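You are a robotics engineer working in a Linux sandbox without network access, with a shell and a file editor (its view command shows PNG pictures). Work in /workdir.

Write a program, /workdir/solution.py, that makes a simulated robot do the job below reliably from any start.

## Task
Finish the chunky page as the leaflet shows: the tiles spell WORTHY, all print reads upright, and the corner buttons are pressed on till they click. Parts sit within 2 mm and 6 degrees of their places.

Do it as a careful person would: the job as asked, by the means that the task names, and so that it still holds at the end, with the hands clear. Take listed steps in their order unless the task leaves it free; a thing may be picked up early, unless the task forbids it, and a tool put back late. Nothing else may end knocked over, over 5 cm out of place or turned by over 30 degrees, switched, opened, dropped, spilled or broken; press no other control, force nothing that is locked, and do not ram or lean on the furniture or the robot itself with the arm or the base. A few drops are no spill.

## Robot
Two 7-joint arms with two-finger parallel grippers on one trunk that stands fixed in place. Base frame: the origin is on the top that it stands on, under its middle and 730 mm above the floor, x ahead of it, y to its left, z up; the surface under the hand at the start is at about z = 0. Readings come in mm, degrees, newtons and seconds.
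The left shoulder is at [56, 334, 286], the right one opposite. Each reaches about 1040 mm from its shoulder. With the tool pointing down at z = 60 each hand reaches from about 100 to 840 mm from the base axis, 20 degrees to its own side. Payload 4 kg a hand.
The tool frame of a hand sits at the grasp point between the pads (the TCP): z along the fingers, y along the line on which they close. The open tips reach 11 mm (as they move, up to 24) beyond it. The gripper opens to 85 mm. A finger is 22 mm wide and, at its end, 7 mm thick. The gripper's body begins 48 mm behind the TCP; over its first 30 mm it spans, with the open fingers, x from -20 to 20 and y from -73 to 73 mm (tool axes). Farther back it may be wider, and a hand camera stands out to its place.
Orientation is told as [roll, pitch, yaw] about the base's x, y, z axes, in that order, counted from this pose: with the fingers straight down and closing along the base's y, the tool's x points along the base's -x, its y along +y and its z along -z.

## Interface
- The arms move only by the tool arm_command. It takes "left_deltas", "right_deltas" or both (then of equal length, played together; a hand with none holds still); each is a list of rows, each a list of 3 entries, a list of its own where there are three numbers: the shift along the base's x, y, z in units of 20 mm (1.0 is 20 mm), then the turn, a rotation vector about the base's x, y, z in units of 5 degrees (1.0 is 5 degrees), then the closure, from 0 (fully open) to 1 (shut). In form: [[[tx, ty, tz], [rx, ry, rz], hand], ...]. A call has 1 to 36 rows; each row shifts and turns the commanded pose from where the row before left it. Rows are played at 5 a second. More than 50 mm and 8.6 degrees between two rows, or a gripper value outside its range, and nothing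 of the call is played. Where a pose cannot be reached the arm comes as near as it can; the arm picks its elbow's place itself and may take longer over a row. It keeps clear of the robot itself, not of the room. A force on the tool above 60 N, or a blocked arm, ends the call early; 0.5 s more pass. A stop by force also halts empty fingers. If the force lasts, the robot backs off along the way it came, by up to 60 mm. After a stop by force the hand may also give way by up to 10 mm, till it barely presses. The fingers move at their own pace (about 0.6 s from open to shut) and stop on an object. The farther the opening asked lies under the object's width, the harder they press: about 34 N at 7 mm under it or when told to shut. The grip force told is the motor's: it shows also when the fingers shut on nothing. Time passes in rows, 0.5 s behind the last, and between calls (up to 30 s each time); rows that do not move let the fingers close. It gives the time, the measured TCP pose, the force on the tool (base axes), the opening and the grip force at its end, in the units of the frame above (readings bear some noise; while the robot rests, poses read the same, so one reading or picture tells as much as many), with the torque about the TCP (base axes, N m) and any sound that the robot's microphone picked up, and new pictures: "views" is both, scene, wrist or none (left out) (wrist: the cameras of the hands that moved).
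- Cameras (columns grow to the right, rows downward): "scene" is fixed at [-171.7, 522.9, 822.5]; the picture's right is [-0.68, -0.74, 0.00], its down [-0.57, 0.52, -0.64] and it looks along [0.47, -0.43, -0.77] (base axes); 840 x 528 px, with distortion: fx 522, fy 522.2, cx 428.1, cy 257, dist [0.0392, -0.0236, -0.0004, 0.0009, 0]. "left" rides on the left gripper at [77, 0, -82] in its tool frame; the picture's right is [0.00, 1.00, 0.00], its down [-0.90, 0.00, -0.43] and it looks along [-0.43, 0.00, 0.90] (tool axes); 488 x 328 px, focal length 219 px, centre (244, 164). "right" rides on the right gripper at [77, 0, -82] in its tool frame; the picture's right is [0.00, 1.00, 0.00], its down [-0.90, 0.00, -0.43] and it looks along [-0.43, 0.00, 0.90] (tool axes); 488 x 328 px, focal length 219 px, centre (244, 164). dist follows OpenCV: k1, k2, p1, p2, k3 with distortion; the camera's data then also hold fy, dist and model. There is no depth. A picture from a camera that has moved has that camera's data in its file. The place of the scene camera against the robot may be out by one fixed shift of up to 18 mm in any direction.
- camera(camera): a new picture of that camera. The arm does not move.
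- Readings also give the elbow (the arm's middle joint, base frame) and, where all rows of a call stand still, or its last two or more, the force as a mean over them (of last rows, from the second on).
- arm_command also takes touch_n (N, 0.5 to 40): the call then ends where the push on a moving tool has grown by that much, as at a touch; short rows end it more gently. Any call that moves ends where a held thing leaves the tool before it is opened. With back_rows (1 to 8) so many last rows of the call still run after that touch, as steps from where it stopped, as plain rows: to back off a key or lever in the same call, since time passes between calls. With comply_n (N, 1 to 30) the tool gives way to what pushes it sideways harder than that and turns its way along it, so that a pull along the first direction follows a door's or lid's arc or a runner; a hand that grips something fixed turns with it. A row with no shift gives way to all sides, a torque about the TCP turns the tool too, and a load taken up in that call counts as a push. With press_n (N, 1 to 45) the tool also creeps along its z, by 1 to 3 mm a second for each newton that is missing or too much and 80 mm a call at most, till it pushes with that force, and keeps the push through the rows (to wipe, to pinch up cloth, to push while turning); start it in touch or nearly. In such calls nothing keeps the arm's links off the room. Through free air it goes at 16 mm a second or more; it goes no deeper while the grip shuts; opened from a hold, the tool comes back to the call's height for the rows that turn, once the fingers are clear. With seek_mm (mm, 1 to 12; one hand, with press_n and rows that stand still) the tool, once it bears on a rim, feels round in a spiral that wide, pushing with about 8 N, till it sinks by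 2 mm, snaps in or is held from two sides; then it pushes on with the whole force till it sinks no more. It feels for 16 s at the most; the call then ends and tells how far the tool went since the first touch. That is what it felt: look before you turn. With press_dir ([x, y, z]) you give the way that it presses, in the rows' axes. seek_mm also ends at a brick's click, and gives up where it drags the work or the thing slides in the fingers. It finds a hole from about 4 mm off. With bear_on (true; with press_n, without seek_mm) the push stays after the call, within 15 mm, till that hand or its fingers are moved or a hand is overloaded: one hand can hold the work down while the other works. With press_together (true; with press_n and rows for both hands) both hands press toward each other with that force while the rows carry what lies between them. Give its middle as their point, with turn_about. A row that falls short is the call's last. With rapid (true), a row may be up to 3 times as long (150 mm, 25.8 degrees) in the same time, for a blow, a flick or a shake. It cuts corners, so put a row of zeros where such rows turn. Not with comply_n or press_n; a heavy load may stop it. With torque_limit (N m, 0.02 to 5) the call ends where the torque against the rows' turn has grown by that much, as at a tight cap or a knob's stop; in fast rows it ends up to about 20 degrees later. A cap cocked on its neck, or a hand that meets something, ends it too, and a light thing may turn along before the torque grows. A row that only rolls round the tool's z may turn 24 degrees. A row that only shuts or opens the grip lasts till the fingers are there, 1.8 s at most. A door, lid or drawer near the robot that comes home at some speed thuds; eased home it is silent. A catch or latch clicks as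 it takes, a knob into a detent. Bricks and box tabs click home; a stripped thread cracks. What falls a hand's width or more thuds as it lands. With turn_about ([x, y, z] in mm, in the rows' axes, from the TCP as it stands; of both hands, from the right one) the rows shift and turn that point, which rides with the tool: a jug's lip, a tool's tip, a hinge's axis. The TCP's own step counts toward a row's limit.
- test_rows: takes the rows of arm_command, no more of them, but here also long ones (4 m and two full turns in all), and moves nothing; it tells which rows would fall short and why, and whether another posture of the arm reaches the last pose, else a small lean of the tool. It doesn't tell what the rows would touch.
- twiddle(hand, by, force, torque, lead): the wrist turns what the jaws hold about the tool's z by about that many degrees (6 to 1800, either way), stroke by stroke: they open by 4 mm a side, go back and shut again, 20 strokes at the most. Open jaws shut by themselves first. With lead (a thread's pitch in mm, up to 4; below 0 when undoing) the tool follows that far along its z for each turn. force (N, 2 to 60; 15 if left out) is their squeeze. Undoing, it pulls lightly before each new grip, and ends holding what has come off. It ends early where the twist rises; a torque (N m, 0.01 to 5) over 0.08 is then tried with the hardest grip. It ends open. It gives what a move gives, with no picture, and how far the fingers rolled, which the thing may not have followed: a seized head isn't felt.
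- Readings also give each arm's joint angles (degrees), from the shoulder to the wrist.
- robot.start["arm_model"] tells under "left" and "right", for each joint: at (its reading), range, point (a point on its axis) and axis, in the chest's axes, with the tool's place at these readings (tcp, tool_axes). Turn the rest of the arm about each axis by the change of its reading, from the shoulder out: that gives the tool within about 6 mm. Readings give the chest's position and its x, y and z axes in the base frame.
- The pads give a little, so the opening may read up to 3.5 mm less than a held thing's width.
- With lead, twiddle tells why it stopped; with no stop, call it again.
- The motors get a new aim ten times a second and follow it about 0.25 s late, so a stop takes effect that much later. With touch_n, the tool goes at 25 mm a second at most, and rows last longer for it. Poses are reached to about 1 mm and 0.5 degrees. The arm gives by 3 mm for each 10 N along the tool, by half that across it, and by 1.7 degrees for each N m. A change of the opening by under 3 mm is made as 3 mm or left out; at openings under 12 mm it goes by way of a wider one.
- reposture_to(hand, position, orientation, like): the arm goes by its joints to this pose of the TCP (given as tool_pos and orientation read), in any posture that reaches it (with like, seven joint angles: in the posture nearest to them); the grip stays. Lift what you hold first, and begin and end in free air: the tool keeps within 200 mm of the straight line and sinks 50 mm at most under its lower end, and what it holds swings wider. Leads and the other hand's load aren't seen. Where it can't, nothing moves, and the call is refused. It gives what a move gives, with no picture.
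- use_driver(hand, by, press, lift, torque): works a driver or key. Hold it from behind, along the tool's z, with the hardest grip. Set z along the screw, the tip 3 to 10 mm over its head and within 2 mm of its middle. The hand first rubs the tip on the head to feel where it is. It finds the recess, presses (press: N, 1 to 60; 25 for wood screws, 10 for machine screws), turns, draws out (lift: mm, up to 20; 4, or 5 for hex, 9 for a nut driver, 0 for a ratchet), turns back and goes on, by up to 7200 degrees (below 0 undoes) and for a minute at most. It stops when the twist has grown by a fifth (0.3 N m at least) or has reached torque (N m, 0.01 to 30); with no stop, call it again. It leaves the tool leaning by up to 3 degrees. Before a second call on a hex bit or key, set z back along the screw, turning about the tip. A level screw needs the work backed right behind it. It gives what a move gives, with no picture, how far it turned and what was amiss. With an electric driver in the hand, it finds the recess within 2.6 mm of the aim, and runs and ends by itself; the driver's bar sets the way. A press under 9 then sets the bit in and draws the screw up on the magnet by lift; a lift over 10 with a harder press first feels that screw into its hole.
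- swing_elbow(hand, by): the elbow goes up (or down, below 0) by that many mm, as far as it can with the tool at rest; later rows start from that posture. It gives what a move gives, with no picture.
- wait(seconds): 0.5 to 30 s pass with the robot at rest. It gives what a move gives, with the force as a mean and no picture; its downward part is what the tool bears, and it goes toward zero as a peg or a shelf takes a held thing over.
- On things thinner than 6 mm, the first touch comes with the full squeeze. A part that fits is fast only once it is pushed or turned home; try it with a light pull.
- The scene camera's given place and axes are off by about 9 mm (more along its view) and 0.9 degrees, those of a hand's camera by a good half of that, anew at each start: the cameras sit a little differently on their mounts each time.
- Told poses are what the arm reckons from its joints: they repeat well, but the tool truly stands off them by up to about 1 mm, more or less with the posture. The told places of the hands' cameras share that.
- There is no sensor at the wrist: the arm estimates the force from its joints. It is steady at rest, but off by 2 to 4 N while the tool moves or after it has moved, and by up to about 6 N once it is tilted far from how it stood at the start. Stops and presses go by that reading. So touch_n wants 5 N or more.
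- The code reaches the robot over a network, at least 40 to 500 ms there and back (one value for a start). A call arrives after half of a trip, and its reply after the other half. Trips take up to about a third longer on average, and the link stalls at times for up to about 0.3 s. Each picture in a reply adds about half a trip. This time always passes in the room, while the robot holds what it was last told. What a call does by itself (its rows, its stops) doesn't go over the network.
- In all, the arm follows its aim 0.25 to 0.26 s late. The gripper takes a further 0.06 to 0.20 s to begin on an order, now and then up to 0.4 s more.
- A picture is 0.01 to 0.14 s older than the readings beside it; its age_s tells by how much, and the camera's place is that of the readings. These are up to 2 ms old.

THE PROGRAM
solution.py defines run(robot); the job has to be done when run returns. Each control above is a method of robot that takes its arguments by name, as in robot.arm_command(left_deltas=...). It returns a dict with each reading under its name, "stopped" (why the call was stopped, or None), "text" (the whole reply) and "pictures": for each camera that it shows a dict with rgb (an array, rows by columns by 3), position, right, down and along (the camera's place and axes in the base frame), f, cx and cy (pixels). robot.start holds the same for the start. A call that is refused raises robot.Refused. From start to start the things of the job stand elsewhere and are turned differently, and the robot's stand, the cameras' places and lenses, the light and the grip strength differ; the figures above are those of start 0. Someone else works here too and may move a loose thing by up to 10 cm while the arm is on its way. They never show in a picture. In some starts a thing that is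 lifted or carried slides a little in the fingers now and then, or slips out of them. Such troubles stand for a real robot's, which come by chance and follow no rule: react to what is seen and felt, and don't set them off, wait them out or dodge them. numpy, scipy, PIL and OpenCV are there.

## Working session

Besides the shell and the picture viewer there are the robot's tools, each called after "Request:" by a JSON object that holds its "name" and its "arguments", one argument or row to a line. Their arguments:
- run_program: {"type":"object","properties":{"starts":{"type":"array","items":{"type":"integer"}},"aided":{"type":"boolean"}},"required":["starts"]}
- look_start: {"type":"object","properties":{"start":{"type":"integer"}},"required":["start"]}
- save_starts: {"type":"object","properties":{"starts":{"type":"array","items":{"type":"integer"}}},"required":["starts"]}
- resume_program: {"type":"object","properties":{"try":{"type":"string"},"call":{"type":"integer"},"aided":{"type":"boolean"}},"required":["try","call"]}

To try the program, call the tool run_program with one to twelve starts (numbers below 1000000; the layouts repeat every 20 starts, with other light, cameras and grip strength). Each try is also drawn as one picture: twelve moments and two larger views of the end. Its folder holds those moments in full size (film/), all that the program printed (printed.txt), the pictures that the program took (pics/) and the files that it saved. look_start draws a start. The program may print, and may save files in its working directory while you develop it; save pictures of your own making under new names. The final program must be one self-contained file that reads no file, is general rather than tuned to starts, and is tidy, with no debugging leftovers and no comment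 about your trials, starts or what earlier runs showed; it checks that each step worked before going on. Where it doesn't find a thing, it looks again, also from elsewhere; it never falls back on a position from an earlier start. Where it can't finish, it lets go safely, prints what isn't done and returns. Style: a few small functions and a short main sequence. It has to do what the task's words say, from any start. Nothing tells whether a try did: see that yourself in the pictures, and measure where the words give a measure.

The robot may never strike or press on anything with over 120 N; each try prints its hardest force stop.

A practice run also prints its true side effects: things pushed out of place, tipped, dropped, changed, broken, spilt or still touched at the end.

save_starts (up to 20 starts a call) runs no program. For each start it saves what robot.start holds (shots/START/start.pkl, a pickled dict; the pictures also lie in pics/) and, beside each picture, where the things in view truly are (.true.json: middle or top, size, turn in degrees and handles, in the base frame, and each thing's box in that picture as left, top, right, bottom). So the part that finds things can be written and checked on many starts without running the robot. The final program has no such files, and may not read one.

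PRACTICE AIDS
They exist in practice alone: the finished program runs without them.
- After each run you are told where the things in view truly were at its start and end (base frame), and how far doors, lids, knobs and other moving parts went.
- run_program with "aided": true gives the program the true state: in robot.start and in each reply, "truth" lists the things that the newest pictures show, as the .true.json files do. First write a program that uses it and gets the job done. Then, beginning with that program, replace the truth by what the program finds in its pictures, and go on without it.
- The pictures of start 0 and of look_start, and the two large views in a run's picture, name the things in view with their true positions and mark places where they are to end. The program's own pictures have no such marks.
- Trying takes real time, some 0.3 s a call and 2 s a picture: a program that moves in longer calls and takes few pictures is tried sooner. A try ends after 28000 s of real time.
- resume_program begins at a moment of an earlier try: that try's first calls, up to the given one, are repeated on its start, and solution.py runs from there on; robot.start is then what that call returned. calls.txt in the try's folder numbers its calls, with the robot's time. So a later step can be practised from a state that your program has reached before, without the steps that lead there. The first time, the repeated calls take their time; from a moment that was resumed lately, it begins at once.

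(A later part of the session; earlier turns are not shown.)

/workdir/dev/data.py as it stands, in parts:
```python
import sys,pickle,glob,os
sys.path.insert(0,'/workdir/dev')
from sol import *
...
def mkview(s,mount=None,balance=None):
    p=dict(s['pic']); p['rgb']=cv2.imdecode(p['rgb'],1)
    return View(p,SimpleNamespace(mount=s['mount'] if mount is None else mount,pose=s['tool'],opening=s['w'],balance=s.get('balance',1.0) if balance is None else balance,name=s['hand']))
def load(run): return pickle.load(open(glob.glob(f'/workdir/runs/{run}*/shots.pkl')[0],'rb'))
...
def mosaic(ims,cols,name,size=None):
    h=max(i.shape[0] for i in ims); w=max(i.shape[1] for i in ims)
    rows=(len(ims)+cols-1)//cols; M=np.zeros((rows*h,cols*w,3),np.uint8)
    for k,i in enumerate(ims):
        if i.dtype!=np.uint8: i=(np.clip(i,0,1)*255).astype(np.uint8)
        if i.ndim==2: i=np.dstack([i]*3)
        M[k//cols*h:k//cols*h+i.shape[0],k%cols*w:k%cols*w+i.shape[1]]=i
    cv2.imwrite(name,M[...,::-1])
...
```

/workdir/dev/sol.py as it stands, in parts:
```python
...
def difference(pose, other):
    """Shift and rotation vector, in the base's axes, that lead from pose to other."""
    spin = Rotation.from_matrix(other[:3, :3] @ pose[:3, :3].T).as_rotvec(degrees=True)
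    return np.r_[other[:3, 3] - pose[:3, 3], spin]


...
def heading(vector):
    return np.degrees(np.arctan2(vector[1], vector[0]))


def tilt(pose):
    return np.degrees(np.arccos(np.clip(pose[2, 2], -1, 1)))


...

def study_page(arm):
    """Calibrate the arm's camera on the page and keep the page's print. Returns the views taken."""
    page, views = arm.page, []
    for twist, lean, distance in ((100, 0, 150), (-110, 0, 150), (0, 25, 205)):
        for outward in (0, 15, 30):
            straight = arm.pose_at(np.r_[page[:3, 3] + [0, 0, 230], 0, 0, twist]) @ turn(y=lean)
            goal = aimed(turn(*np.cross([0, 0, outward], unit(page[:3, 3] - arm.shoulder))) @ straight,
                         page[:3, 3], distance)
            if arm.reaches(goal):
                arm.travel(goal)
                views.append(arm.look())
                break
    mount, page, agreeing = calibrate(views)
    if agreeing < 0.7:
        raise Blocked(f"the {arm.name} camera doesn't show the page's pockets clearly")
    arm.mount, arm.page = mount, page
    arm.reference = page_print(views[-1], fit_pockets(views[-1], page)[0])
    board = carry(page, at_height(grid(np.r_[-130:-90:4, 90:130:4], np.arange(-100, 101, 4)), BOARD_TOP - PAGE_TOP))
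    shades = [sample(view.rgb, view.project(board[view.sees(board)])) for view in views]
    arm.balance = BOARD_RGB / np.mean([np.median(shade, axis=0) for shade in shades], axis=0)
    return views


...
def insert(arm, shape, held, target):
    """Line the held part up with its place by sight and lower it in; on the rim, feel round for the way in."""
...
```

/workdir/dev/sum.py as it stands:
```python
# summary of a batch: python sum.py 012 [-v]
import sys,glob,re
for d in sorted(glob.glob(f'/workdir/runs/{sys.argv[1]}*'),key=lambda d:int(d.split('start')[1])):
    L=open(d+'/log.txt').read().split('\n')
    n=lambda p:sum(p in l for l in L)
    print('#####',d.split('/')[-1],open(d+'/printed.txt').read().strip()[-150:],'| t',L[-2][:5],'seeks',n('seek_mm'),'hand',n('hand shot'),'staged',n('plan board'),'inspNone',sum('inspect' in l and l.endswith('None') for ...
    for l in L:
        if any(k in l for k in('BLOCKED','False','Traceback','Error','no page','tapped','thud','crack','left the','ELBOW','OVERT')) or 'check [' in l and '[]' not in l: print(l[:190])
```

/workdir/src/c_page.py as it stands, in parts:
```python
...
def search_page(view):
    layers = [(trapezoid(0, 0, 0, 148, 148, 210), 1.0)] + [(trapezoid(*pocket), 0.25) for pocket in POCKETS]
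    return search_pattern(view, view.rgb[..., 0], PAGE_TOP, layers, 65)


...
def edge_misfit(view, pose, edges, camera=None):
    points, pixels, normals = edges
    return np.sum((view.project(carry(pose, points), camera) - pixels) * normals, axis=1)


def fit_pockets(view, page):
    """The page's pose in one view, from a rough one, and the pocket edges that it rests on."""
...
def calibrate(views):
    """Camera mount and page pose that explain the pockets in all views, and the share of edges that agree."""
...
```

Request:
{"name": "run_program", "arguments": {
  "starts": [58,69,41,37,30,67],
  "aided": true
}}

```text
start 58: the program ran to its end; ended at 1273 s after 622 calls; force stops 0; side effects: none; picture: runs/020_start58/film.png
truly, at the start (base frame, mm): pink letter tile middle [39.0, 223.0, 7.0], turned 0.0 degrees; orange letter tile middle [456.0, 159.0, 15.0], turned -71.0 degrees; yellow letter tile middle [333.0, 316.0, 15.0], turned -112.0 degrees; green letter tile middle [253.0, 373.0, 15.0], turned -15.0 degrees; teal letter tile middle [221.0, 264.0, 15.0], turned -170.0 degrees; blue letter tile middle [400.0, 319.0, 15.0], turned 155.0 degrees; verse plaque middle [475.0, 316.0, 15.0], turned -77.0 degrees; large chunky butterfly middle [382.0, -148.0, 16.0], turned -76.0 degrees; small chunky butterfly middle [364.0, -316.0, 16.0], turned 113.0 degrees; gold chunky butterfly middle [454.0, -241.0, 16.0], turned 1.0 degrees; corner button middle [371.0, -90.0, 13.0], turned 97.0 degrees; corner button middle [513.0, -248.0, 13.0], turned 100.0 degrees; corner button middle [203.0, -313.0, 13.0], turned 26.0 degrees; corner button middle [140.0, 74.0, 5.0], turned -76.0 degrees; page leaflet middle [631.0, 28.0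, 133.0], turned -89.0 degrees; chunky page middle [335.0, 30.0, 14.0], turned -90.0 degrees
truly, at the end (base frame, mm): pink letter tile middle [395.0, 87.0, 17.0], turned -90.0 degrees; orange letter tile middle [395.0, 64.0, 17.0], turned -90.0 degrees; yellow letter tile middle [395.0, 41.0, 17.0], turned -90.0 degrees; green letter tile middle [396.0, 19.0, 17.0], turned -90.0 degrees; teal letter tile middle [395.0, -4.0, 17.0], turned 90.0 degrees; blue letter tile middle [396.0, -27.0, 17.0], turned -90.0 degrees; verse plaque middle [324.0, 6.0, 17.0], turned -94.0 degrees; large chunky butterfly middle [348.0, 68.0, 18.0], turned -70.0 degrees; small chunky butterfly middle [290.0, 66.0, 18.0], turned -110.0 degrees; gold chunky butterfly middle [260.0, 18.0, 18.0], turned -81.0 degrees; corner button middle [424.0, 88.0, 19.0], turned 57.0 degrees; corner button middle [246.0, 88.0, 19.0], turned -157.0 degrees; corner button middle [247.0, -28.0, 19.0], turned 29.0 degrees; corner button middle [425.0, -28.0, 19.0], turned -69.0 degrees; shut green tin middle [357.0, 525.0, 11.0], turned -85.0 degrees; blue ribbon reel middle [345.0, -465.0, 9.0], turned -90.0 degrees
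The page is finished.

start 69: the program ran to its end; ended at 1036 s after 547 calls; force stops 0; side effects: none; picture: runs/020_start69/film.png
truly, at the start (base frame, mm): pink letter tile middle [285.0, 419.0, 15.0], turned 69.0 degrees; orange letter tile middle [472.0, 125.0, 15.0], turned -96.0 degrees; yellow letter tile middle [410.0, 382.0, 15.0], turned 128.0 degrees; green letter tile middle [304.0, 518.0, 15.0], turned -167.0 degrees; teal letter tile middle [245.0, 546.0, 7.0], turned -35.0 degrees; blue letter tile middle [417.0, 484.0, 15.0], turned -81.0 degrees; verse plaque middle [507.0, 406.0, 15.0], turned 54.0 degrees; large chunky butterfly middle [487.0, -20.0, 16.0], turned 161.0 degrees; small chunky butterfly middle [498.0, -252.0, 16.0], turned 152.0 degrees; gold chunky butterfly middle [311.0, -245.0, 16.0], turned -136.0 degrees; corner button middle [378.0, -1.0, 13.0], turned 59.0 degrees; corner button middle [383.0, -197.0, 13.0], turned 38.0 degrees; corner button middle [213.0, -227.0, 13.0], turned 171.0 degrees; corner button middle [244.0, -14.0, 13.0], turned -46.0 degrees; shut green tin middle [357.0, 625.0, 11.0], turned -85.0 degrees; chunky page middle [335.0, 130.0, 14.0], turned -90.0 degrees
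truly, at the end (base frame, mm): pink letter tile middle [395.0, 188.0, 17.0], turned -90.0 degrees; orange letter tile middle [395.0, 165.0, 17.0], turned 90.0 degrees; yellow letter tile middle [394.0, 141.0, 17.0], turned -90.0 degrees; green letter tile middle [394.0, 119.0, 17.0], turned -90.0 degrees; teal letter tile middle [394.0, 96.0, 17.0], turned -91.0 degrees; blue letter tile middle [394.0, 74.0, 17.0], turned -90.0 degrees; verse plaque middle [323.0, 106.0, 17.0], turned -94.0 degrees; large chunky butterfly middle [348.0, 169.0, 18.0], turned -70.0 degrees; small chunky butterfly middle [289.0, 166.0, 18.0], turned -110.0 degrees; gold chunky butterfly middle [258.0, 119.0, 18.0], turned -80.0 degrees; corner button middle [423.0, 72.0, 19.0], turned 61.0 degrees; corner button middle [424.0, 188.0, 19.0], turned 36.0 degrees; corner button middle [246.0, 189.0, 19.0], turned 169.0 degrees; corner button middle [245.0, 73.0, 19.0], turned -45.0 degrees; shut green tin middle [357.0, 625.0, 11.0], turned -85.0 degrees; blue ribbon reel middle [345.0, -365.0, 9.0], turned -90.0 degrees
The page is finished.

start 41: the program ran to its end; ended at 1040 s after 537 calls; force stops 0; side effects: none; picture: runs/020_start41/film.png
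truly, at the start (base frame, mm): pink letter tile middle [241.0, 475.0, 15.0], turned -118.0 degrees; orange letter tile middle [449.0, 222.0, 15.0], turned 135.0 degrees; yellow letter tile middle [385.0, 392.0, 15.0], turned 104.0 degrees; green letter tile middle [281.0, 275.0, 15.0], turned 152.0 degrees; teal letter tile middle [225.0, 302.0, 15.0], turned -117.0 degrees; blue letter tile middle [381.0, 351.0, 15.0], turned 110.0 degrees; verse plaque middle [440.0, 407.0, 15.0], turned -4.0 degrees; large chunky butterfly middle [457.0, -71.0, 16.0], turned 95.0 degrees; small chunky butterfly middle [379.0, -192.0, 16.0], turned 88.0 degrees; gold chunky butterfly middle [476.0, -175.0, 16.0], turned 136.0 degrees; corner button middle [355.0, -95.0, 13.0], turned -56.0 degrees; corner button middle [332.0, -246.0, 13.0], turned 97.0 degrees; corner button middle [240.0, -228.0, 13.0], turned -38.0 degrees; corner button middle [181.0, -129.0, 5.0], turned -56.0 degrees; chunky page middle [335.0, 80.0, 14.0], turned -90.0 degrees; blue project board middle [355.0, 80.0, 8.0], turned -90.0 degrees
truly, at the end (base frame, mm): pink letter tile middle [396.0, 137.0, 17.0], turned -90.0 degrees; orange letter tile middle [396.0, 115.0, 17.0], turned 89.0 degrees; yellow letter tile middle [396.0, 92.0, 17.0], turned -90.0 degrees; green letter tile middle [395.0, 69.0, 17.0], turned -90.0 degrees; teal letter tile middle [396.0, 47.0, 17.0], turned -90.0 degrees; blue letter tile middle [395.0, 24.0, 17.0], turned -90.0 degrees; verse plaque middle [324.0, 57.0, 17.0], turned -94.0 degrees; large chunky butterfly middle [349.0, 119.0, 18.0], turned -70.0 degrees; small chunky butterfly middle [290.0, 116.0, 18.0], turned -109.0 degrees; gold chunky butterfly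 middle [260.0, 68.0, 18.0], turned -80.0 degrees; corner button middle [425.0, 139.0, 19.0], turned -52.0 degrees; corner button middle [247.0, 22.0, 19.0], turned 150.0 degrees; corner button middle [247.0, 138.0, 19.0], turned -14.0 degrees; corner button middle [425.0, 23.0, 19.0], turned -52.0 degrees; shut green tin middle [357.0, 575.0, 11.0], turned -85.0 degrees; blue ribbon reel middle [345.0, -415.0, 9.0], turned -90.0 degrees
The page is finished.

start 37: the program ran to its end; ended at 2196 s after 1169 calls; force stops 0; side effects: none; picture: runs/020_start37/film.png
truly, at the start (base frame, mm): pink letter tile middle [158.0, 325.0, 7.0], turned 178.0 degrees; orange letter tile middle [474.0, 134.0, 15.0], turned -118.0 degrees; yellow letter tile middle [502.0, 346.0, 15.0], turned -92.0 degrees; green letter tile middle [298.0, 167.0, 15.0], turned -73.0 degrees; teal letter tile middle [139.0, 69.0, 7.0], turned -61.0 degrees; blue letter tile middle [427.0, 396.0, 15.0], turned 163.0 degrees; verse plaque middle [324.0, 258.0, 15.0], turned -126.0 degrees; large chunky butterfly middle [471.0, -81.0, 16.0], turned -4.0 degrees; small chunky butterfly middle [526.0, -302.0, 9.0], turned -8.0 degrees; gold chunky butterfly middle [328.0, -381.0, 11.0], turned -9.0 degrees; corner button middle [371.0, -72.0, 13.0], turned -85.0 degrees; corner button middle [382.0, -249.0, 13.0], turned 28.0 degrees; corner button middle [211.0, -263.0, 13.0], turned 122.0 degrees; corner button middle [184.0, -120.0, 5.0], turned 150.0 degrees; page leaflet middle [627.0, 30.0, 133.0], turned -90.0 degrees; blue project board middle [355.0, 30.0, 8.0], turned -90.0 degrees
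truly, at the end (base frame, mm): pink letter tile middle [396.0, 87.0, 17.0], turned -89.0 degrees; orange letter tile middle [396.0, 65.0, 17.0], turned -89.0 degrees; yellow letter tile middle [396.0, 41.0, 17.0], turned -90.0 degrees; green letter tile middle [396.0, 18.0, 17.0], turned -90.0 degrees; teal letter tile middle [396.0, -4.0, 17.0], turned -90.0 degrees; blue letter tile middle [397.0, -27.0, 17.0], turned -90.0 degrees; verse plaque middle [324.0, 5.0, 17.0], turned -93.0 degrees; large chunky butterfly middle [348.0, 68.0, 18.0], turned -72.0 degrees; small chunky butterfly middle [290.0, 65.0, 18.0], turned -110.0 degrees; gold chunky butterfly middle [259.0, 17.0, 18.0], turned -79.0 degrees; corner button middle [424.0, 88.0, 19.0], turned 40.0 degrees; corner button middle [246.0, 87.0, 19.0], turned 85.0 degrees; corner button middle [247.0, -29.0, 19.0], turned 127.0 degrees; corner button middle [425.0, -28.0, 19.0], turned -47.0 degrees; shut green tin middle [357.0, 525.0, 11.0], turned -85.0 degrees; blue ribbon reel middle [345.0, -465.0, 9.0], turned -90.0 degrees
The page is finished.

start 30: the program ran to its end; ended at 1015 s after 582 calls; force stops 0; side effects: none; picture: runs/020_start30/film.png
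truly, at the start (base frame, mm): pink letter tile middle [186.0, 204.0, 11.0], turned -101.0 degrees; orange letter tile middle [493.0, 208.0, 15.0], turned -39.0 degrees; yellow letter tile middle [448.0, 409.0, 15.0], turned 152.0 degrees; green letter tile middle [288.0, 467.0, 15.0], turned 20.0 degrees; teal letter tile middle [205.0, 93.0, 15.0], turned -167.0 degrees; blue letter tile middle [381.0, 465.0, 15.0], turned 162.0 degrees; verse plaque middle [467.0, 306.0, 15.0], turned 101.0 degrees; large chunky butterfly middle [484.0, 8.0, 16.0], turned -100.0 degrees; small chunky butterfly middle [390.0, -148.0, 16.0], turned 134.0 degrees; gold chunky butterfly middle [489.0, -210.0, 16.0], turned -77.0 degrees; corner button middle [312.0, -64.0, 13.0], turned -7.0 degrees; corner button middle [356.0, -240.0, 13.0], turned -147.0 degrees; corner button middle [298.0, -239.0, 13.0], turned -24.0 degrees; corner button middle [252.0, -93.0, 13.0], turned -165.0 degrees; page leaflet middle [627.0, 80.0, 133.0], turned -90.0 degrees; shut green tin middle [357.0, 575.0, 11.0], turned -85.0 degrees
truly, at the end (base frame, mm): pink letter tile middle [396.0, 138.0, 17.0], turned -90.0 degrees; orange letter tile middle [396.0, 115.0, 17.0], turned -91.0 degrees; yellow letter tile middle [396.0, 92.0, 17.0], turned -90.0 degrees; green letter tile middle [395.0, 69.0, 17.0], turned -90.0 degrees; teal letter tile middle [395.0, 46.0, 17.0], turned -89.0 degrees; blue letter tile middle [396.0, 23.0, 17.0], turned -90.0 degrees; verse plaque middle [323.0, 57.0, 17.0], turned -95.0 degrees; large chunky butterfly middle [349.0, 119.0, 18.0], turned -70.0 degrees; small chunky butterfly middle [290.0, 117.0, 18.0], turned -110.0 degrees; gold chunky butterfly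 middle [260.0, 69.0, 18.0], turned -80.0 degrees; corner button middle [247.0, 139.0, 19.0], turned 9.0 degrees; corner button middle [425.0, 138.0, 19.0], turned -134.0 degrees; corner button middle [424.0, 22.0, 19.0], turned 13.0 degrees; corner button middle [246.0, 23.0, 19.0], turned -154.0 degrees; blue ribbon reel middle [345.0, -415.0, 9.0], turned -90.0 degrees; shut green tin middle [357.0, 575.0, 11.0], turned -85.0 degrees
The page is finished.

start 67: the program ran to its end; ended at 1398 s after 630 calls; force stops 0; side effects: none; picture: runs/020_start67/film.png
truly, at the start (base frame, mm): pink letter tile middle [258.0, 252.0, 15.0], turned -155.0 degrees; orange letter tile middle [440.0, -103.0, 15.0], turned -167.0 degrees; yellow letter tile middle [391.0, 227.0, 15.0], turned -146.0 degrees; green letter tile middle [126.0, -120.0, 7.0], turned 12.0 degrees; teal letter tile middle [233.0, 174.0, 15.0], turned 0.0 degrees; blue letter tile middle [349.0, 244.0, 15.0], turned 100.0 degrees; verse plaque middle [323.0, 366.0, 15.0], turned -91.0 degrees; large chunky butterfly middle [437.0, -32.0, 16.0], turned -106.0 degrees; small chunky butterfly middle [346.0, -288.0, 16.0], turned 61.0 degrees; gold chunky butterfly middle [455.0, -287.0, 16.0], turned -155.0 degrees; corner button middle [437.0, -155.0, 13.0], turned 166.0 degrees; corner button middle [323.0, -386.0, 13.0], turned 115.0 degrees; corner button middle [56.0, 60.0, 5.0], turned -130.0 degrees; corner button middle [132.0, -245.0, 5.0], turned 91.0 degrees; page leaflet middle [577.0, -20.0, 133.0], turned -90.0 degrees; blue project board middle [305.0, -20.0, 8.0], turned -90.0 degrees
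truly, at the end (base frame, mm): pink letter tile middle [346.0, 37.0, 17.0], turned -90.0 degrees; orange letter tile middle [346.0, 15.0, 17.0], turned -90.0 degrees; yellow letter tile middle [346.0, -8.0, 17.0], turned -90.0 degrees; green letter tile middle [346.0, -31.0, 17.0], turned -90.0 degrees; teal letter tile middle [346.0, -54.0, 17.0], turned -90.0 degrees; blue letter tile middle [346.0, -77.0, 17.0], turned -89.0 degrees; verse plaque middle [274.0, -44.0, 17.0], turned -94.0 degrees; large chunky butterfly middle [298.0, 18.0, 18.0], turned -70.0 degrees; small chunky butterfly middle [240.0, 16.0, 18.0], turned -109.0 degrees; gold chunky butterfly middle [210.0, -32.0, 18.0], turned -80.0 degrees; corner button middle [375.0, -77.0, 19.0], turned -62.0 degrees; corner button middle [197.0, -78.0, 19.0], turned -177.0 degrees; corner button middle [374.0, 39.0, 19.0], turned -154.0 degrees; corner button middle [196.0, 38.0, 19.0], turned 87.0 degrees; blue ribbon reel middle [295.0, -515.0, 9.0], turned -90.0 degrees; white ribbon reel middle [252.0, -582.0, 9.0], turned -90.0 degrees
The page is finished.
```

```bash
cd /workdir; python dev/sum.py 020
```

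```text
##### 020_start30 The page is finished. | t 1015  seeks 2 hand 14 staged 5 inspNone 0 ['== button 4 True real 1267 cpu 108'] ['calls 582 minroom 129.16 rss 444']
 756   BLOCKED the part is no longer where it was seen in ['finish', 'advance', 'pick'] shot 62
 918  tapped True
 962  tapped True
1004  tapped True
##### 020_start37 The page is finished. | t 2195  seeks 4 hand 14 staged 6 inspNone 23 ['== small butterfly True real 2352 cpu 213'] ['calls 1169 minroom 73.39 rss 496']
 236   BLOCKED the part is no longer where it was seen in ['finish', 'advance', 'pick'] shot 21
1150 survey left 4 (False,)
1186 survey right 4 (False,)
1336 == small butterfly False real 1436 cpu 118
1385   BLOCKED the part is no longer where it was seen in ['finish', 'advance', 'pick'] shot 121
1570   BLOCKED the page or the part in the hand can't be seen in ['put_in', 'insert', 'see_in_hand'] shot 134
1794   BLOCKED the page or the part in the hand can't be seen in ['put_in', 'insert', 'see_in_hand'] shot 149
1968  tapped True
1970 == check ['small butterfly']
##### 020_start41 The page is finished. | t 1039  seeks 2 hand 14 staged 1 inspNone 0 ['== button 4 True real 1225 cpu 91'] ['calls 537 minroom 124.56 rss 427']
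 332    ! arm_command call 160 stopped in row 3 (left hand): the held thing left the tool []
 332   BLOCKED stopped in row 3 (left hand): the held thing left the tool; the commanded pose is now the measured one in ['advance', 'pick', 'move'] shot 26
 532    ! reposture_to call 262 stopped (left hand): the held thing left the tool []
 532   BLOCKED stopped (left hand): the held thing left the tool; the commanded pose is now the measured one in ['insert', 'travel', 'reposture'] shot 40
 650    ! reposture_to call 327 stopped (right hand): the held thing left the tool []
 650   BLOCKED stopped (right hand): the held thing left the tool; the commanded pose is now the measured one in ['insert', 'travel', 'reposture'] shot 50
 761   BLOCKED the part is no longer where it was seen in ['finish', 'advance', 'pick'] shot 60
##### 020_start58 The page is finished. | t 1272  seeks 0 hand 14 staged 4 inspNone 0 ['== button 4 True real 1423 cpu 101'] ['calls 622 minroom 142.29 rss 441']
 361    ! arm_command call 179 stopped in row 6 (left hand): the held thing left the tool []
 361   BLOCKED stopped in row 6 (left hand): the held thing left the tool; the commanded pose is now the measured one in ['insert', 'travel', 'move'] shot 25
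 779    ! reposture_to call 394 stopped (right hand): the held thing left the tool []
 779   BLOCKED stopped (right hand): the held thing left the tool; the commanded pose is now the measured one in ['insert', 'travel', 'reposture'] shot 58
 862   BLOCKED something lies where the part was to be set down in ['finish', 'advance', 'set_down'] shot 62
1259  tapped True
##### 020_start67 The page is finished. | t 1398  seeks 4 hand 14 staged 3 inspNone 1 ['== button 4 True real 1625 cpu 106'] ['calls 630 minroom 191.91 rss 431']
1029  tapped True
1144    ! arm_command call 515 stopped in row 2 (right hand): the held thing left the tool []
1144   BLOCKED the fingers didn't close on the part in ['pick', 'close_on', 'close_on'] shot 71
1315  tapped True
1385  tapped True
##### 020_start69 The page is finished. | t 1035  seeks 5 hand 14 staged 3 inspNone 0 ['== button 4 True real 1312 cpu 99'] ['calls 547 minroom 81.70 rss 435']
 881  tapped True
 982  tapped True
```

```bash
cd /workdir; awk '$1>=780 && $1<=2200' runs/020_start37/log.txt | cut -c1-170 | grep -v "feel\|grip" | head -110
```

```text
 818 survey right 5 (True,)
 886 survey left 5 (True,)
 923  inspect small butterfly [533 -308] right shot 82 None
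 960  inspect small butterfly [563 -182] right shot 86 None
 965  inspect small butterfly [338 -432] right shot 87 None
 993  inspect small butterfly [-26 304] left shot 88 None
1027  inspect small butterfly [304 -499] right shot 89 None
1073  inspect small butterfly [351 529] left shot 92 None
1114  inspect small butterfly [334 31] left shot 96 None
1150 survey left 4 (False,)
1186 survey right 4 (False,)
1216  inspect small butterfly [533 -308] right shot 107 None
1221  inspect small butterfly [332 -426] right shot 108 None
1259  inspect small butterfly [563 -182] right shot 112 None
1279  inspect small butterfly [295 -491] right shot 113 None
1303  inspect small butterfly [596 219] left shot 114 None
1336  inspect small butterfly [357 525] left shot 117 None
1336 == small butterfly False real 1436 cpu 118
1382  inspect gold butterfly [326 -386] right shot 120 ([327, -386, 0, -12, 0], '', [2.19, 0.68, 1.05], [])
1382  plan page right cost 3.28 w 32.83 44.83 lean 0 
1385   BLOCKED the part is no longer where it was seen in ['finish', 'advance', 'pick'] shot 121
1420  inspect gold butterfly [337 -385] right shot 124 ([330, -375, 6, -11, 52], '', [1.72, 2.13, 0.0], [])
1420  plan board right cost 23.68 w 45.64 57.64 lean 7 ([332, -120, 8, -143, 0], 45)
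1465    ! swing_elbow call 779  ['right hand out of reach, approached as far as the arm can: row 1']
1465    swing [360.1, -377.0, 576.9]
1469  inspect gold butterfly [337 -125] right shot 126 ([332, -119, 8, -144, 0], '', [2.35], ['button'])
1469  plan page right cost 3.54 w 32.83 44.83 lean 0 
1491   hand shot 128 [0.24 -0.24 0.17 0.04 -0.14 1.65] page [1.60 -3.78 0.09 0.05]
1497    ! arm_command call 798 stopped in row 10 (right hand): it sank and bears again, or is held from two sides ['the right tool went since the first touch: [0.4, 0.0, 
1497   press 10 {'seek_mm': 2} [0.40 -0.20 -7.60] F [-0.50 -0.60 -0.90]
1501  in place True gold butterfly shot 129 [-0.12 0.60 -0.07] 2.37
1501 == gold butterfly True real 1608 cpu 131
1517  inspect button [372 -75] right shot 130 ([371, -72, 8, 156, 0], '', [1.83], ['tile H', 'tile Y'])
1517  plan board right cost 4.00 w 18.06 30.06 lean 0 ([333, -148, 8, -93, 0], 0)
1556  inspect button [337 -147] right shot 132 ([334, -147, 8, 172, 0], '', [1.82], [])
1556  plan page right cost 0.35 w 18.07 30.07 lean 0 
1570   BLOCKED the page or the part in the hand can't be seen in ['put_in', 'insert', 'see_in_hand'] shot 134
1590  inspect button [347 177] left shot 135 ([347, 178, 8, 64, 0], '', [1.73], [])
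1590  plan page left cost 0.99 w 18.02 30.02 lean 0 
1609   hand shot 137 [-0.35 0.28 -0.10 0.01 0.24 0.01] page [-0.11 3.62 0.49 2.27]
1616    ! arm_command call 867  ['heard: snap']
1618   press 22 {} [-0.40 -0.30 -1.30] F [-0.50 0.30 3.70]
1622 == button 1 True real 1760 cpu 150
1674  inspect button [185 -110] right shot 140 ([184, -120, 0, 144, 0], '', [1.84, 1.53, 1.54], [])
1674  plan board right cost 12.99 w 18.02 30.02 lean 15 ([315, -120, 8, -90, 0], 15)
1719  inspect button [317 -124] right shot 142 ([315, -119, 8, -70, 0], '', [1.61], [])
1719  plan page right cost 1.33 w 18.02 30.02 lean 0 
1733   hand shot 144 [-0.06 -0.23 0.40 -0.00 0.17 -0.00] page [2.79 3.09 0.52 -2.44]
1740    ! arm_command call 928  ['heard: snap']
1741   press 22 {} [0.40 0.30 -1.20] F [-0.50 -0.40 3.80]
1745 == button 2 True real 1889 cpu 166
1779  inspect button [379 -246] right shot 147 ([382, -249, 8, 174, 0], '', [1.43, 1.82, 1.7], [])
1779  plan page right cost 0.60 w 18.06 30.06 lean 0 
1794   BLOCKED the page or the part in the hand can't be seen in ['put_in', 'insert', 'see_in_hand'] shot 149
1805    ! swing_elbow call 966  ['right hand out of reach, approached as far as the arm can: row 1']
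1805    swing [209.0, -57.0, 569.9]
1819  inspect button [276 186] left shot 150 ([275, 187, 8, -97, 0], '', [1.86], [])
1819  plan page left cost 0.74 w 18.02 30.02 lean 0 
1836   hand shot 152 [0.16 0.52 0.31 0.01 -0.07 0.00] page [-2.95 -3.20 -0.41 2.54]
1843    ! arm_command call 989  ['heard: snap']
1844   press 22 {} [0.30 -0.20 -1.10] F [1.30 1.00 4.60]
1848 == button 3 True real 2009 cpu 180
1886  inspect button [200 -255] right shot 155 ([210, -263, 7, -48, 0], '', [1.71, 1.57, 1.32], [])
1903  plan page left cost 25.48 w 17.96 29.96 lean 0 
1928   hand shot 157 [-0.13 0.21 0.18 -0.00 0.02 0.00] page [0.60 -0.33 -0.06 -0.02]
1949    ! arm_command call 1031  ['the left tool went since the first touch: [0.0, -0.6, 0.0]']
1949   press 10 {'seek_mm': 2} [-0.20 -0.80 -2.90] F [-1.30 2.80 9.50]
1954   press 22 {} [0.00 -0.30 0.10] F [0.10 0.80 4.40]
1965    ! arm_command call 1040  ['heard: snap']
1967   press 30 {} [0.00 -0.20 -1.20] F [2.10 -1.00 4.20]
1968  tapped True
1968 == button 4 True real 2171 cpu 192
1970 == check ['small butterfly']
2010  inspect small butterfly [533 -308] right shot 161 None
2015  inspect small butterfly [333 -424] right shot 162 None
2048  inspect small butterfly [563 -182] right shot 166 ([530, -305, 0, -15, 0], '', [0.95, 2.13, 0.92], [])
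2048  plan board right cost 0.74 w 28.55 40.55 lean 0 ([417, -145, 8, -110, 0], 0)
2105  inspect small butterfly [418 -145] right shot 170 ([423, -137, 12, -105, 44], '', [2.34, 0.82, 1.61], [])
2105  plan board right cost 15.36 w 28.55 40.55 lean 17 ([341, -120, 8, -110, 0], 30)
2144  inspect small butterfly [341 -122] right shot 172 ([343, -120, 8, -111, 0], '', [2.16], [])
2144  plan page right cost 4.15 w 28.55 40.55 lean 0 
2168   hand shot 174 [-0.98 -0.32 -0.22 0.00 0.25 1.48] page [-1.55 -1.48 -0.01 -2.16]
2177  in place True small butterfly shot 175 [0.10 0.26 -0.26] 2.22
2177 == small butterfly True real 2352 cpu 213
2181 == check []
2195 calls 1169 minroom 73.39 rss 496
```

```bash
cd /workdir; awk '$1<=780' runs/020_start37/log.txt | cut -c1-170 | grep -v "feel\|grip" | head -70; grep -h calib runs/0{17,18,19,20}*/log.txt | awk '{print $3,$4,$10,$11,$12,$13,$14,$15}' | column -t | head -60
```

```text
  50 calib right 3 [335, 31, 14, -92, 0] [0.67 -2.98 9.36 -0.31 -0.55 1.86]
  80 survey right 4 ()
 122 calib left 3 [335, 30, 14, -90, 0] [-2.36 -3.60 -5.82 0.04 -0.45 0.13]
 152 survey left 4 ()
 159  inspect tile W [157 324] left shot 14 ([157, 325, 0, 178, 0], '', [2.11], [])
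 163    no go right [157 325 31] [-0.00 0.00 -1.00]
 163    no go right [157 325 31] [-0.00 0.00 -1.00]
 163    no go right [157 325 31] [-0.00 0.00 -1.00]
 163    no go right [153 325 31] [-0.00 0.00 -1.00]
 163    no go right [161 324 31] [-0.00 0.00 -1.00]
 163    no go right [157 321 31] [-0.00 0.00 -1.00]
 163    no go right [158 329 31] [-0.00 0.00 -1.00]
 163    no go right [161 324 31] [-0.00 0.00 -1.00]
 163    no go right [153 325 31] [-0.00 0.00 -1.00]
 163    no go right [150 325 31] [-0.00 0.00 -1.00]
 163    no go right [165 324 31] [-0.00 0.00 -1.00]
 163    no go right [157 317 31] [-0.00 0.00 -1.00]
 163    no go right [158 332 31] [-0.00 0.00 -1.00]
 163    no go right [165 324 31] [-0.00 0.00 -1.00]
 163    no go right [150 325 31] [-0.00 0.00 -1.00]
 163  plan board left cost 28.00 w 22.00 34.00 lean 30 ([390, 180, 8, -90, 0], 30)
 203  inspect tile W [390 181] left shot 16 ([391, 180, 8, -90, 0], '', [2.12], [])
 203  plan page left cost 0.59 w 22.00 34.00 lean 0 
 218   hand shot 18 [-0.89 -0.00 -0.21 -0.00 -0.07 0.15] page [-0.24 0.16 0.55 -0.01]
 227  in place True tile W shot 19 [0.37 0.14 1.90] 1.55
 227 == tile W True real 243 cpu 11
 232  inspect tile O [473 134] left shot 20 ([473, 134, 8, 62, 0], '', [2.04], [])
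 232  plan page left cost 1.26 w 22.00 34.00 lean 0 
 236   BLOCKED the part is no longer where it was seen in ['finish', 'advance', 'pick'] shot 21
 245  inspect tile O [453 133] left shot 23 ([438, 217, 8, 59, 0], '', [2.04], [])
 245  plan page left cost 1.13 w 22.00 34.00 lean 0 
 262   hand shot 25 [-0.01 -0.00 0.24 -0.01 0.12 0.37] page [0.66 0.64 0.60 0.10]
 270  in place True tile O shot 26 [0.09 0.39 -1.84] 1.97
 270 == tile O True real 298 cpu 17
 291  inspect tile R [502 348] left shot 28 ([502, 346, 8, -92, 0], '', [2.04, 1.99], [])
 291  plan page left cost 1.30 w 22.00 34.00 lean 0 
 305   hand shot 30 [-0.01 0.00 0.28 -0.01 0.27 0.22] page [0.07 -0.22 -0.08 -0.04]
 314  in place True tile R shot 31 [0.48 -0.33 -1.63] 2.00
 314 == tile R True real 349 cpu 21
 320  inspect tile T [298 168] left shot 32 ([298, 167, 8, -73, 0], '', [2.13], [])
 320  plan page left cost 0.54 w 22.00 34.00 lean 0 
 334   hand shot 34 [-0.49 -0.00 0.23 -0.01 -0.01 0.27] page [0.09 0.16 -0.11 -0.01]
 343  in place True tile T shot 35 [0.22 -0.37 0.28] 2.07
 343 == tile T True real 386 cpu 27
 348  inspect tile H [140 70] left shot 36 ([140, 70, 0, -61, 0], '', [2.14], [])
 348  plan page left cost 2.17 w 22.00 34.00 lean 0 
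 373   hand shot 38 [-0.14 -0.01 0.42 -0.00 0.12 0.13] page [-0.19 -0.34 0.20 -0.09]
 382  in place True tile H shot 39 [-0.05 -0.19 0.24] 2.07
 382 == tile H True real 432 cpu 31
 388  inspect tile Y [427 396] left shot 40 ([427, 396, 8, 163, 0], '', [1.81], [])
 388  plan page left cost 2.79 w 22.00 34.00 lean 0 
 413   hand shot 42 [-0.56 -0.00 0.13 -0.01 0.17 0.09] page [0.27 0.25 0.30 0.01]
 435    ! arm_command call 268  ['the left tool went since the first touch: [0.2, 0.1, -4.6]']
 435   press 10 {'seek_mm': 2} [-0.20 0.00 -4.80] F [0.10 0.40 6.00]
 440  in place True tile Y shot 43 [0.16 -0.18 -0.80] 1.88
 440 == tile Y True real 515 cpu 34
 451  inspect plaque [324 258] left shot 44 ([324, 258, 8, -127, 0], '', [2.28], [])
 451  plan page left cost 4.00 w 54.00 66.00 lean 0 
 480   hand shot 46 [-0.40 -0.02 0.43 0.01 -0.04 0.04] page [-0.06 -0.20 0.04 0.11]
 502    ! arm_command call 295  ['the left tool went since the first touch: [0.3, -0.3, -1.4]']
 502   press 10 {'seek_mm': 2} [0.30 -0.40 -3.90] F [0.30 -1.00 2.30]
 506  in place True plaque shot 47 [0.09 0.01 0.94] 2.16
 506 == plaque True real 622 cpu 43
 520  inspect large butterfly [465 -85] right shot 48 ([472, -82, 8, -6, 0], '', [1.92], [])
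 520  plan page right cost 6.33 w 38.54 50.54 lean 0 
 553   hand shot 50 [0.51 0.12 0.37 0.01 -0.54 0.43] page [-1.61 -0.26 -0.14 -2.50]
 562  in place True large butterfly shot 51 [-0.26 0.29 -1.75] 2.38
 562 == large butterfly True real 691 cpu 49
 605  inspect small butterfly [332 -427] right shot 55 None
 624  inspect small butterfly [311 -498] right shot 56 Nonebash: column: command not found
```

```bash
cd /workdir; for d in runs/0{17,18,19,20}*; do echo $(basename $d) $(grep -h calib $d/log.txt | sed 's/.*calib//' | tr '\n' ' '); done; cat > /tmp/t41.py <<'EOF'
import sys; sys.path.insert(0,'/workdir/dev')
from data import *
D=load('020_start37')
for i,s in enumerate(D['shots'][:8]): print(i,s['tag'],s['hand'])
vs=[mkview(s,np.eye(4)) for s in D['shots'] if s['tag']=='study_page' and s['hand']=='right']
ims=[]
for v in vs:
    m,p=search_page(v); q,e=fit_pockets(v,p)
    print(m,p[:3,3],heading(p[:,0]),q[:3,3],heading(q[:,0]),tilt(q),len(e[0]),np.mean(np.abs(edge_misfit(v,q,e))<1))
    im=cv2.resize((v.rgb*255).astype(np.uint8),None,fx=2,fy=2)
    for px in e[1]: cv2.circle(im,tuple(np.int32((px+.5)*2)),1,(255,0,0),-1)
    ims.append(im)
mount,page,ag=calibrate(vs); print(difference(np.eye(4),mount),page[:3,3],heading(page[:,0]),ag)
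mosaic(ims,2,'/workdir/dev/a.png')
EOF
OMP_NUM_THREADS=1 python /tmp/t41.py
```

```text
017_start20 right 3 [336, 30, 14, -90, 0] [-2.20 -3.91 2.01 0.56 0.30 -0.60] left 3 [337, 30, 14, -90, 0] [-1.94 -1.31 11.68 -0.05 0.15 -0.47]
017_start22 right 3 [336, -69, 14, -91, 0] [3.31 3.10 5.29 0.23 -0.30 0.20] left 3 [336, -70, 14, -89, 0] [1.21 -4.71 -10.82 0.34 0.77 -0.42]
017_start23 right 3 [336, 29, 14, -90, 0] [0.18 -1.92 -4.46 0.40 0.16 0.07] left 3 [336, 30, 14, -89, 0] [2.40 3.25 -5.06 0.51 0.82 -0.82]
017_start28 right 3 [336, -70, 14, -90, 0] [-4.16 3.84 4.80 -0.52 1.01 0.17] left 3 [336, -70, 14, -89, 0] [-0.92 1.13 2.93 -0.15 -0.05 -0.45]
017_start31 right 3 [335, -69, 14, -90, 0] [5.21 2.12 -4.40 0.03 -0.10 -0.18] left 3 [336, -70, 14, -89, 0] [-0.21 2.33 1.47 -0.41 0.01 -0.72]
017_start32 right 3 [286, 81, 14, -90, 0] [3.03 1.48 1.99 0.02 0.96 0.72] left 3 [286, 80, 14, -90, 0] [-4.01 4.17 1.41 -0.15 -1.06 0.56]
018_start24 right 3 [335, 30, 14, -89, 0] [3.95 -3.16 0.63 0.08 -0.34 -0.35] left 3 [336, 30, 14, -90, 0] [-3.06 -0.82 3.38 -0.17 -0.60 -0.27]
018_start25 right 3 [286, -20, 14, -90, 0] [-2.22 -5.45 4.67 -0.51 0.74 -0.52] left 3 [286, -20, 14, -90, 0] [1.58 1.59 -8.17 0.48 0.06 -0.45]
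018_start33 right 3 [336, 30, 14, -90, 0] [5.15 -2.25 -6.95 0.11 -0.78 0.63] left 3 [336, 30, 14, -89, 0] [1.82 3.33 -4.82 0.14 -0.13 -0.60]
018_start34 right 3 [336, 130, 14, -90, 0] [2.31 -0.39 5.90 -0.48 -0.24 0.24] left 3 [336, 130, 14, -90, 0] [4.57 1.99 7.89 -0.16 0.30 0.63]
018_start40 right 3 [336, 30, 14, -90, 0] [1.91 -2.25 6.15 -0.11 -0.22 -0.62] left 3 [336, 31, 14, -90, 0] [-2.12 -0.73 3.53 -0.12 -0.44 -0.08]
018_start47 right 3 [285, -20, 14, -89, 0] [-2.87 1.12 2.17 -0.26 -0.08 -0.10] left 3 [286, -19, 14, -90, 0] [1.22 -3.17 -2.19 0.47 0.10 -0.07]
019_start29 right 3 [335, 130, 14, -90, 0] [-3.90 5.72 -14.58 -0.11 -0.22 0.19] left 3 [335, 130, 14, -90, 0] [-2.29 4.18 6.10 -0.62 -0.05 -0.18]
019_start35 right 3 [285, 180, 14, -90, 0] [-1.81 3.25 -4.94 -0.42 0.43 -0.25] left 3 [284, 180, 14, -89, 0] [4.32 -3.60 2.34 0.47 0.13 -0.84]
019_start36 right 3 [285, -20, 14, -90, 0] [-2.46 3.38 -5.91 -0.01 0.26 -0.11] left 3 [286, -19, 14, -89, 0] [0.88 -3.33 2.35 -0.37 0.53 -0.44]
019_start38 right 3 [335, 29, 14, -90, 0] [0.50 0.11 14.70 0.14 -0.15 -0.72] left 3 [335, 30, 14, -90, 0] [2.82 -0.95 2.43 0.19 -0.06 -0.07]
019_start39 right 3 [335, 30, 14, -90, 0] [0.84 0.98 -7.51 -0.11 0.27 -0.31] left 3 [335, 30, 14, -90, 0] [1.49 -1.98 0.16 -0.42 -0.15 0.76]
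019_start46 right 3 [335, 181, 14, -89, 0] [0.81 3.17 -9.66 0.01 0.39 -0.01] left 3 [335, 180, 14, -90, 0] [-3.60 -4.82 -0.15 0.28 0.24 -0.09]
020_start30 right 3 [335, 79, 14, -89, 0] [-4.39 0.94 -5.65 0.16 -0.18 -0.62] left 3 [335, 80, 14, -90, 0] [2.33 -4.99 1.43 0.27 -0.19 0.55]
020_start37 right 3 [335, 31, 14, -92, 0] [0.67 -2.98 9.36 -0.31 -0.55 1.86] left 3 [335, 30, 14, -90, 0] [-2.36 -3.60 -5.82 0.04 -0.45 0.13]
020_start41 right 3 [334, 80, 14, -90, 0] [-3.14 -4.63 -0.96 0.13 0.23 0.58] left 3 [335, 80, 14, -90, 0] [6.51 6.74 -7.20 0.71 0.31 -0.18]
020_start58 right 3 [335, 30, 14, -90, 0] [-3.12 -0.06 5.51 0.21 -0.06 0.16] left 3 [335, 30, 14, -90, 0] [-1.57 0.63 -6.66 -0.38 -0.27 0.09]
020_start67 right 3 [285, -20, 14, -90, 0] [-2.10 0.43 -1.75 0.22 0.30 -0.37] left 3 [285, -20, 14, -89, 0] [-1.72 0.54 0.39 -0.07 -0.01 -0.81]
020_start69 right 3 [334, 131, 14, -89, 0] [1.46 -2.85 11.27 -0.57 0.96 -0.63] left 3 [335, 130, 14, -89, 0] [1.14 1.41 -9.33 0.01 -0.13 -0.27]
0 study_page right
1 study_page right
2 study_page right
3 survey right
4 survey right
5 survey right
6 survey right
7 study_page left
0.6630458235740662 [340.  30.  14.] -88.0 [333.9   32.11  23.67] -90.52202381590473 0.45996568922261316 313 1.0
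0.7077977061271667 [336.  32.  14.] -92.0 [335.78  28.43  23.12] -90.4936093443083 0.30492417625925994 295 1.0
0.7639526128768921 [336.  28.  14.] -92.0 [335.46  28.14  23.42] -90.41432649227936 0.45611873700074274 321 1.0
[ 0.67 -2.98  9.36 -0.31 -0.55  1.86] [335.45  30.87  14.07] -92.41620839304588 0.9412360688956434
```

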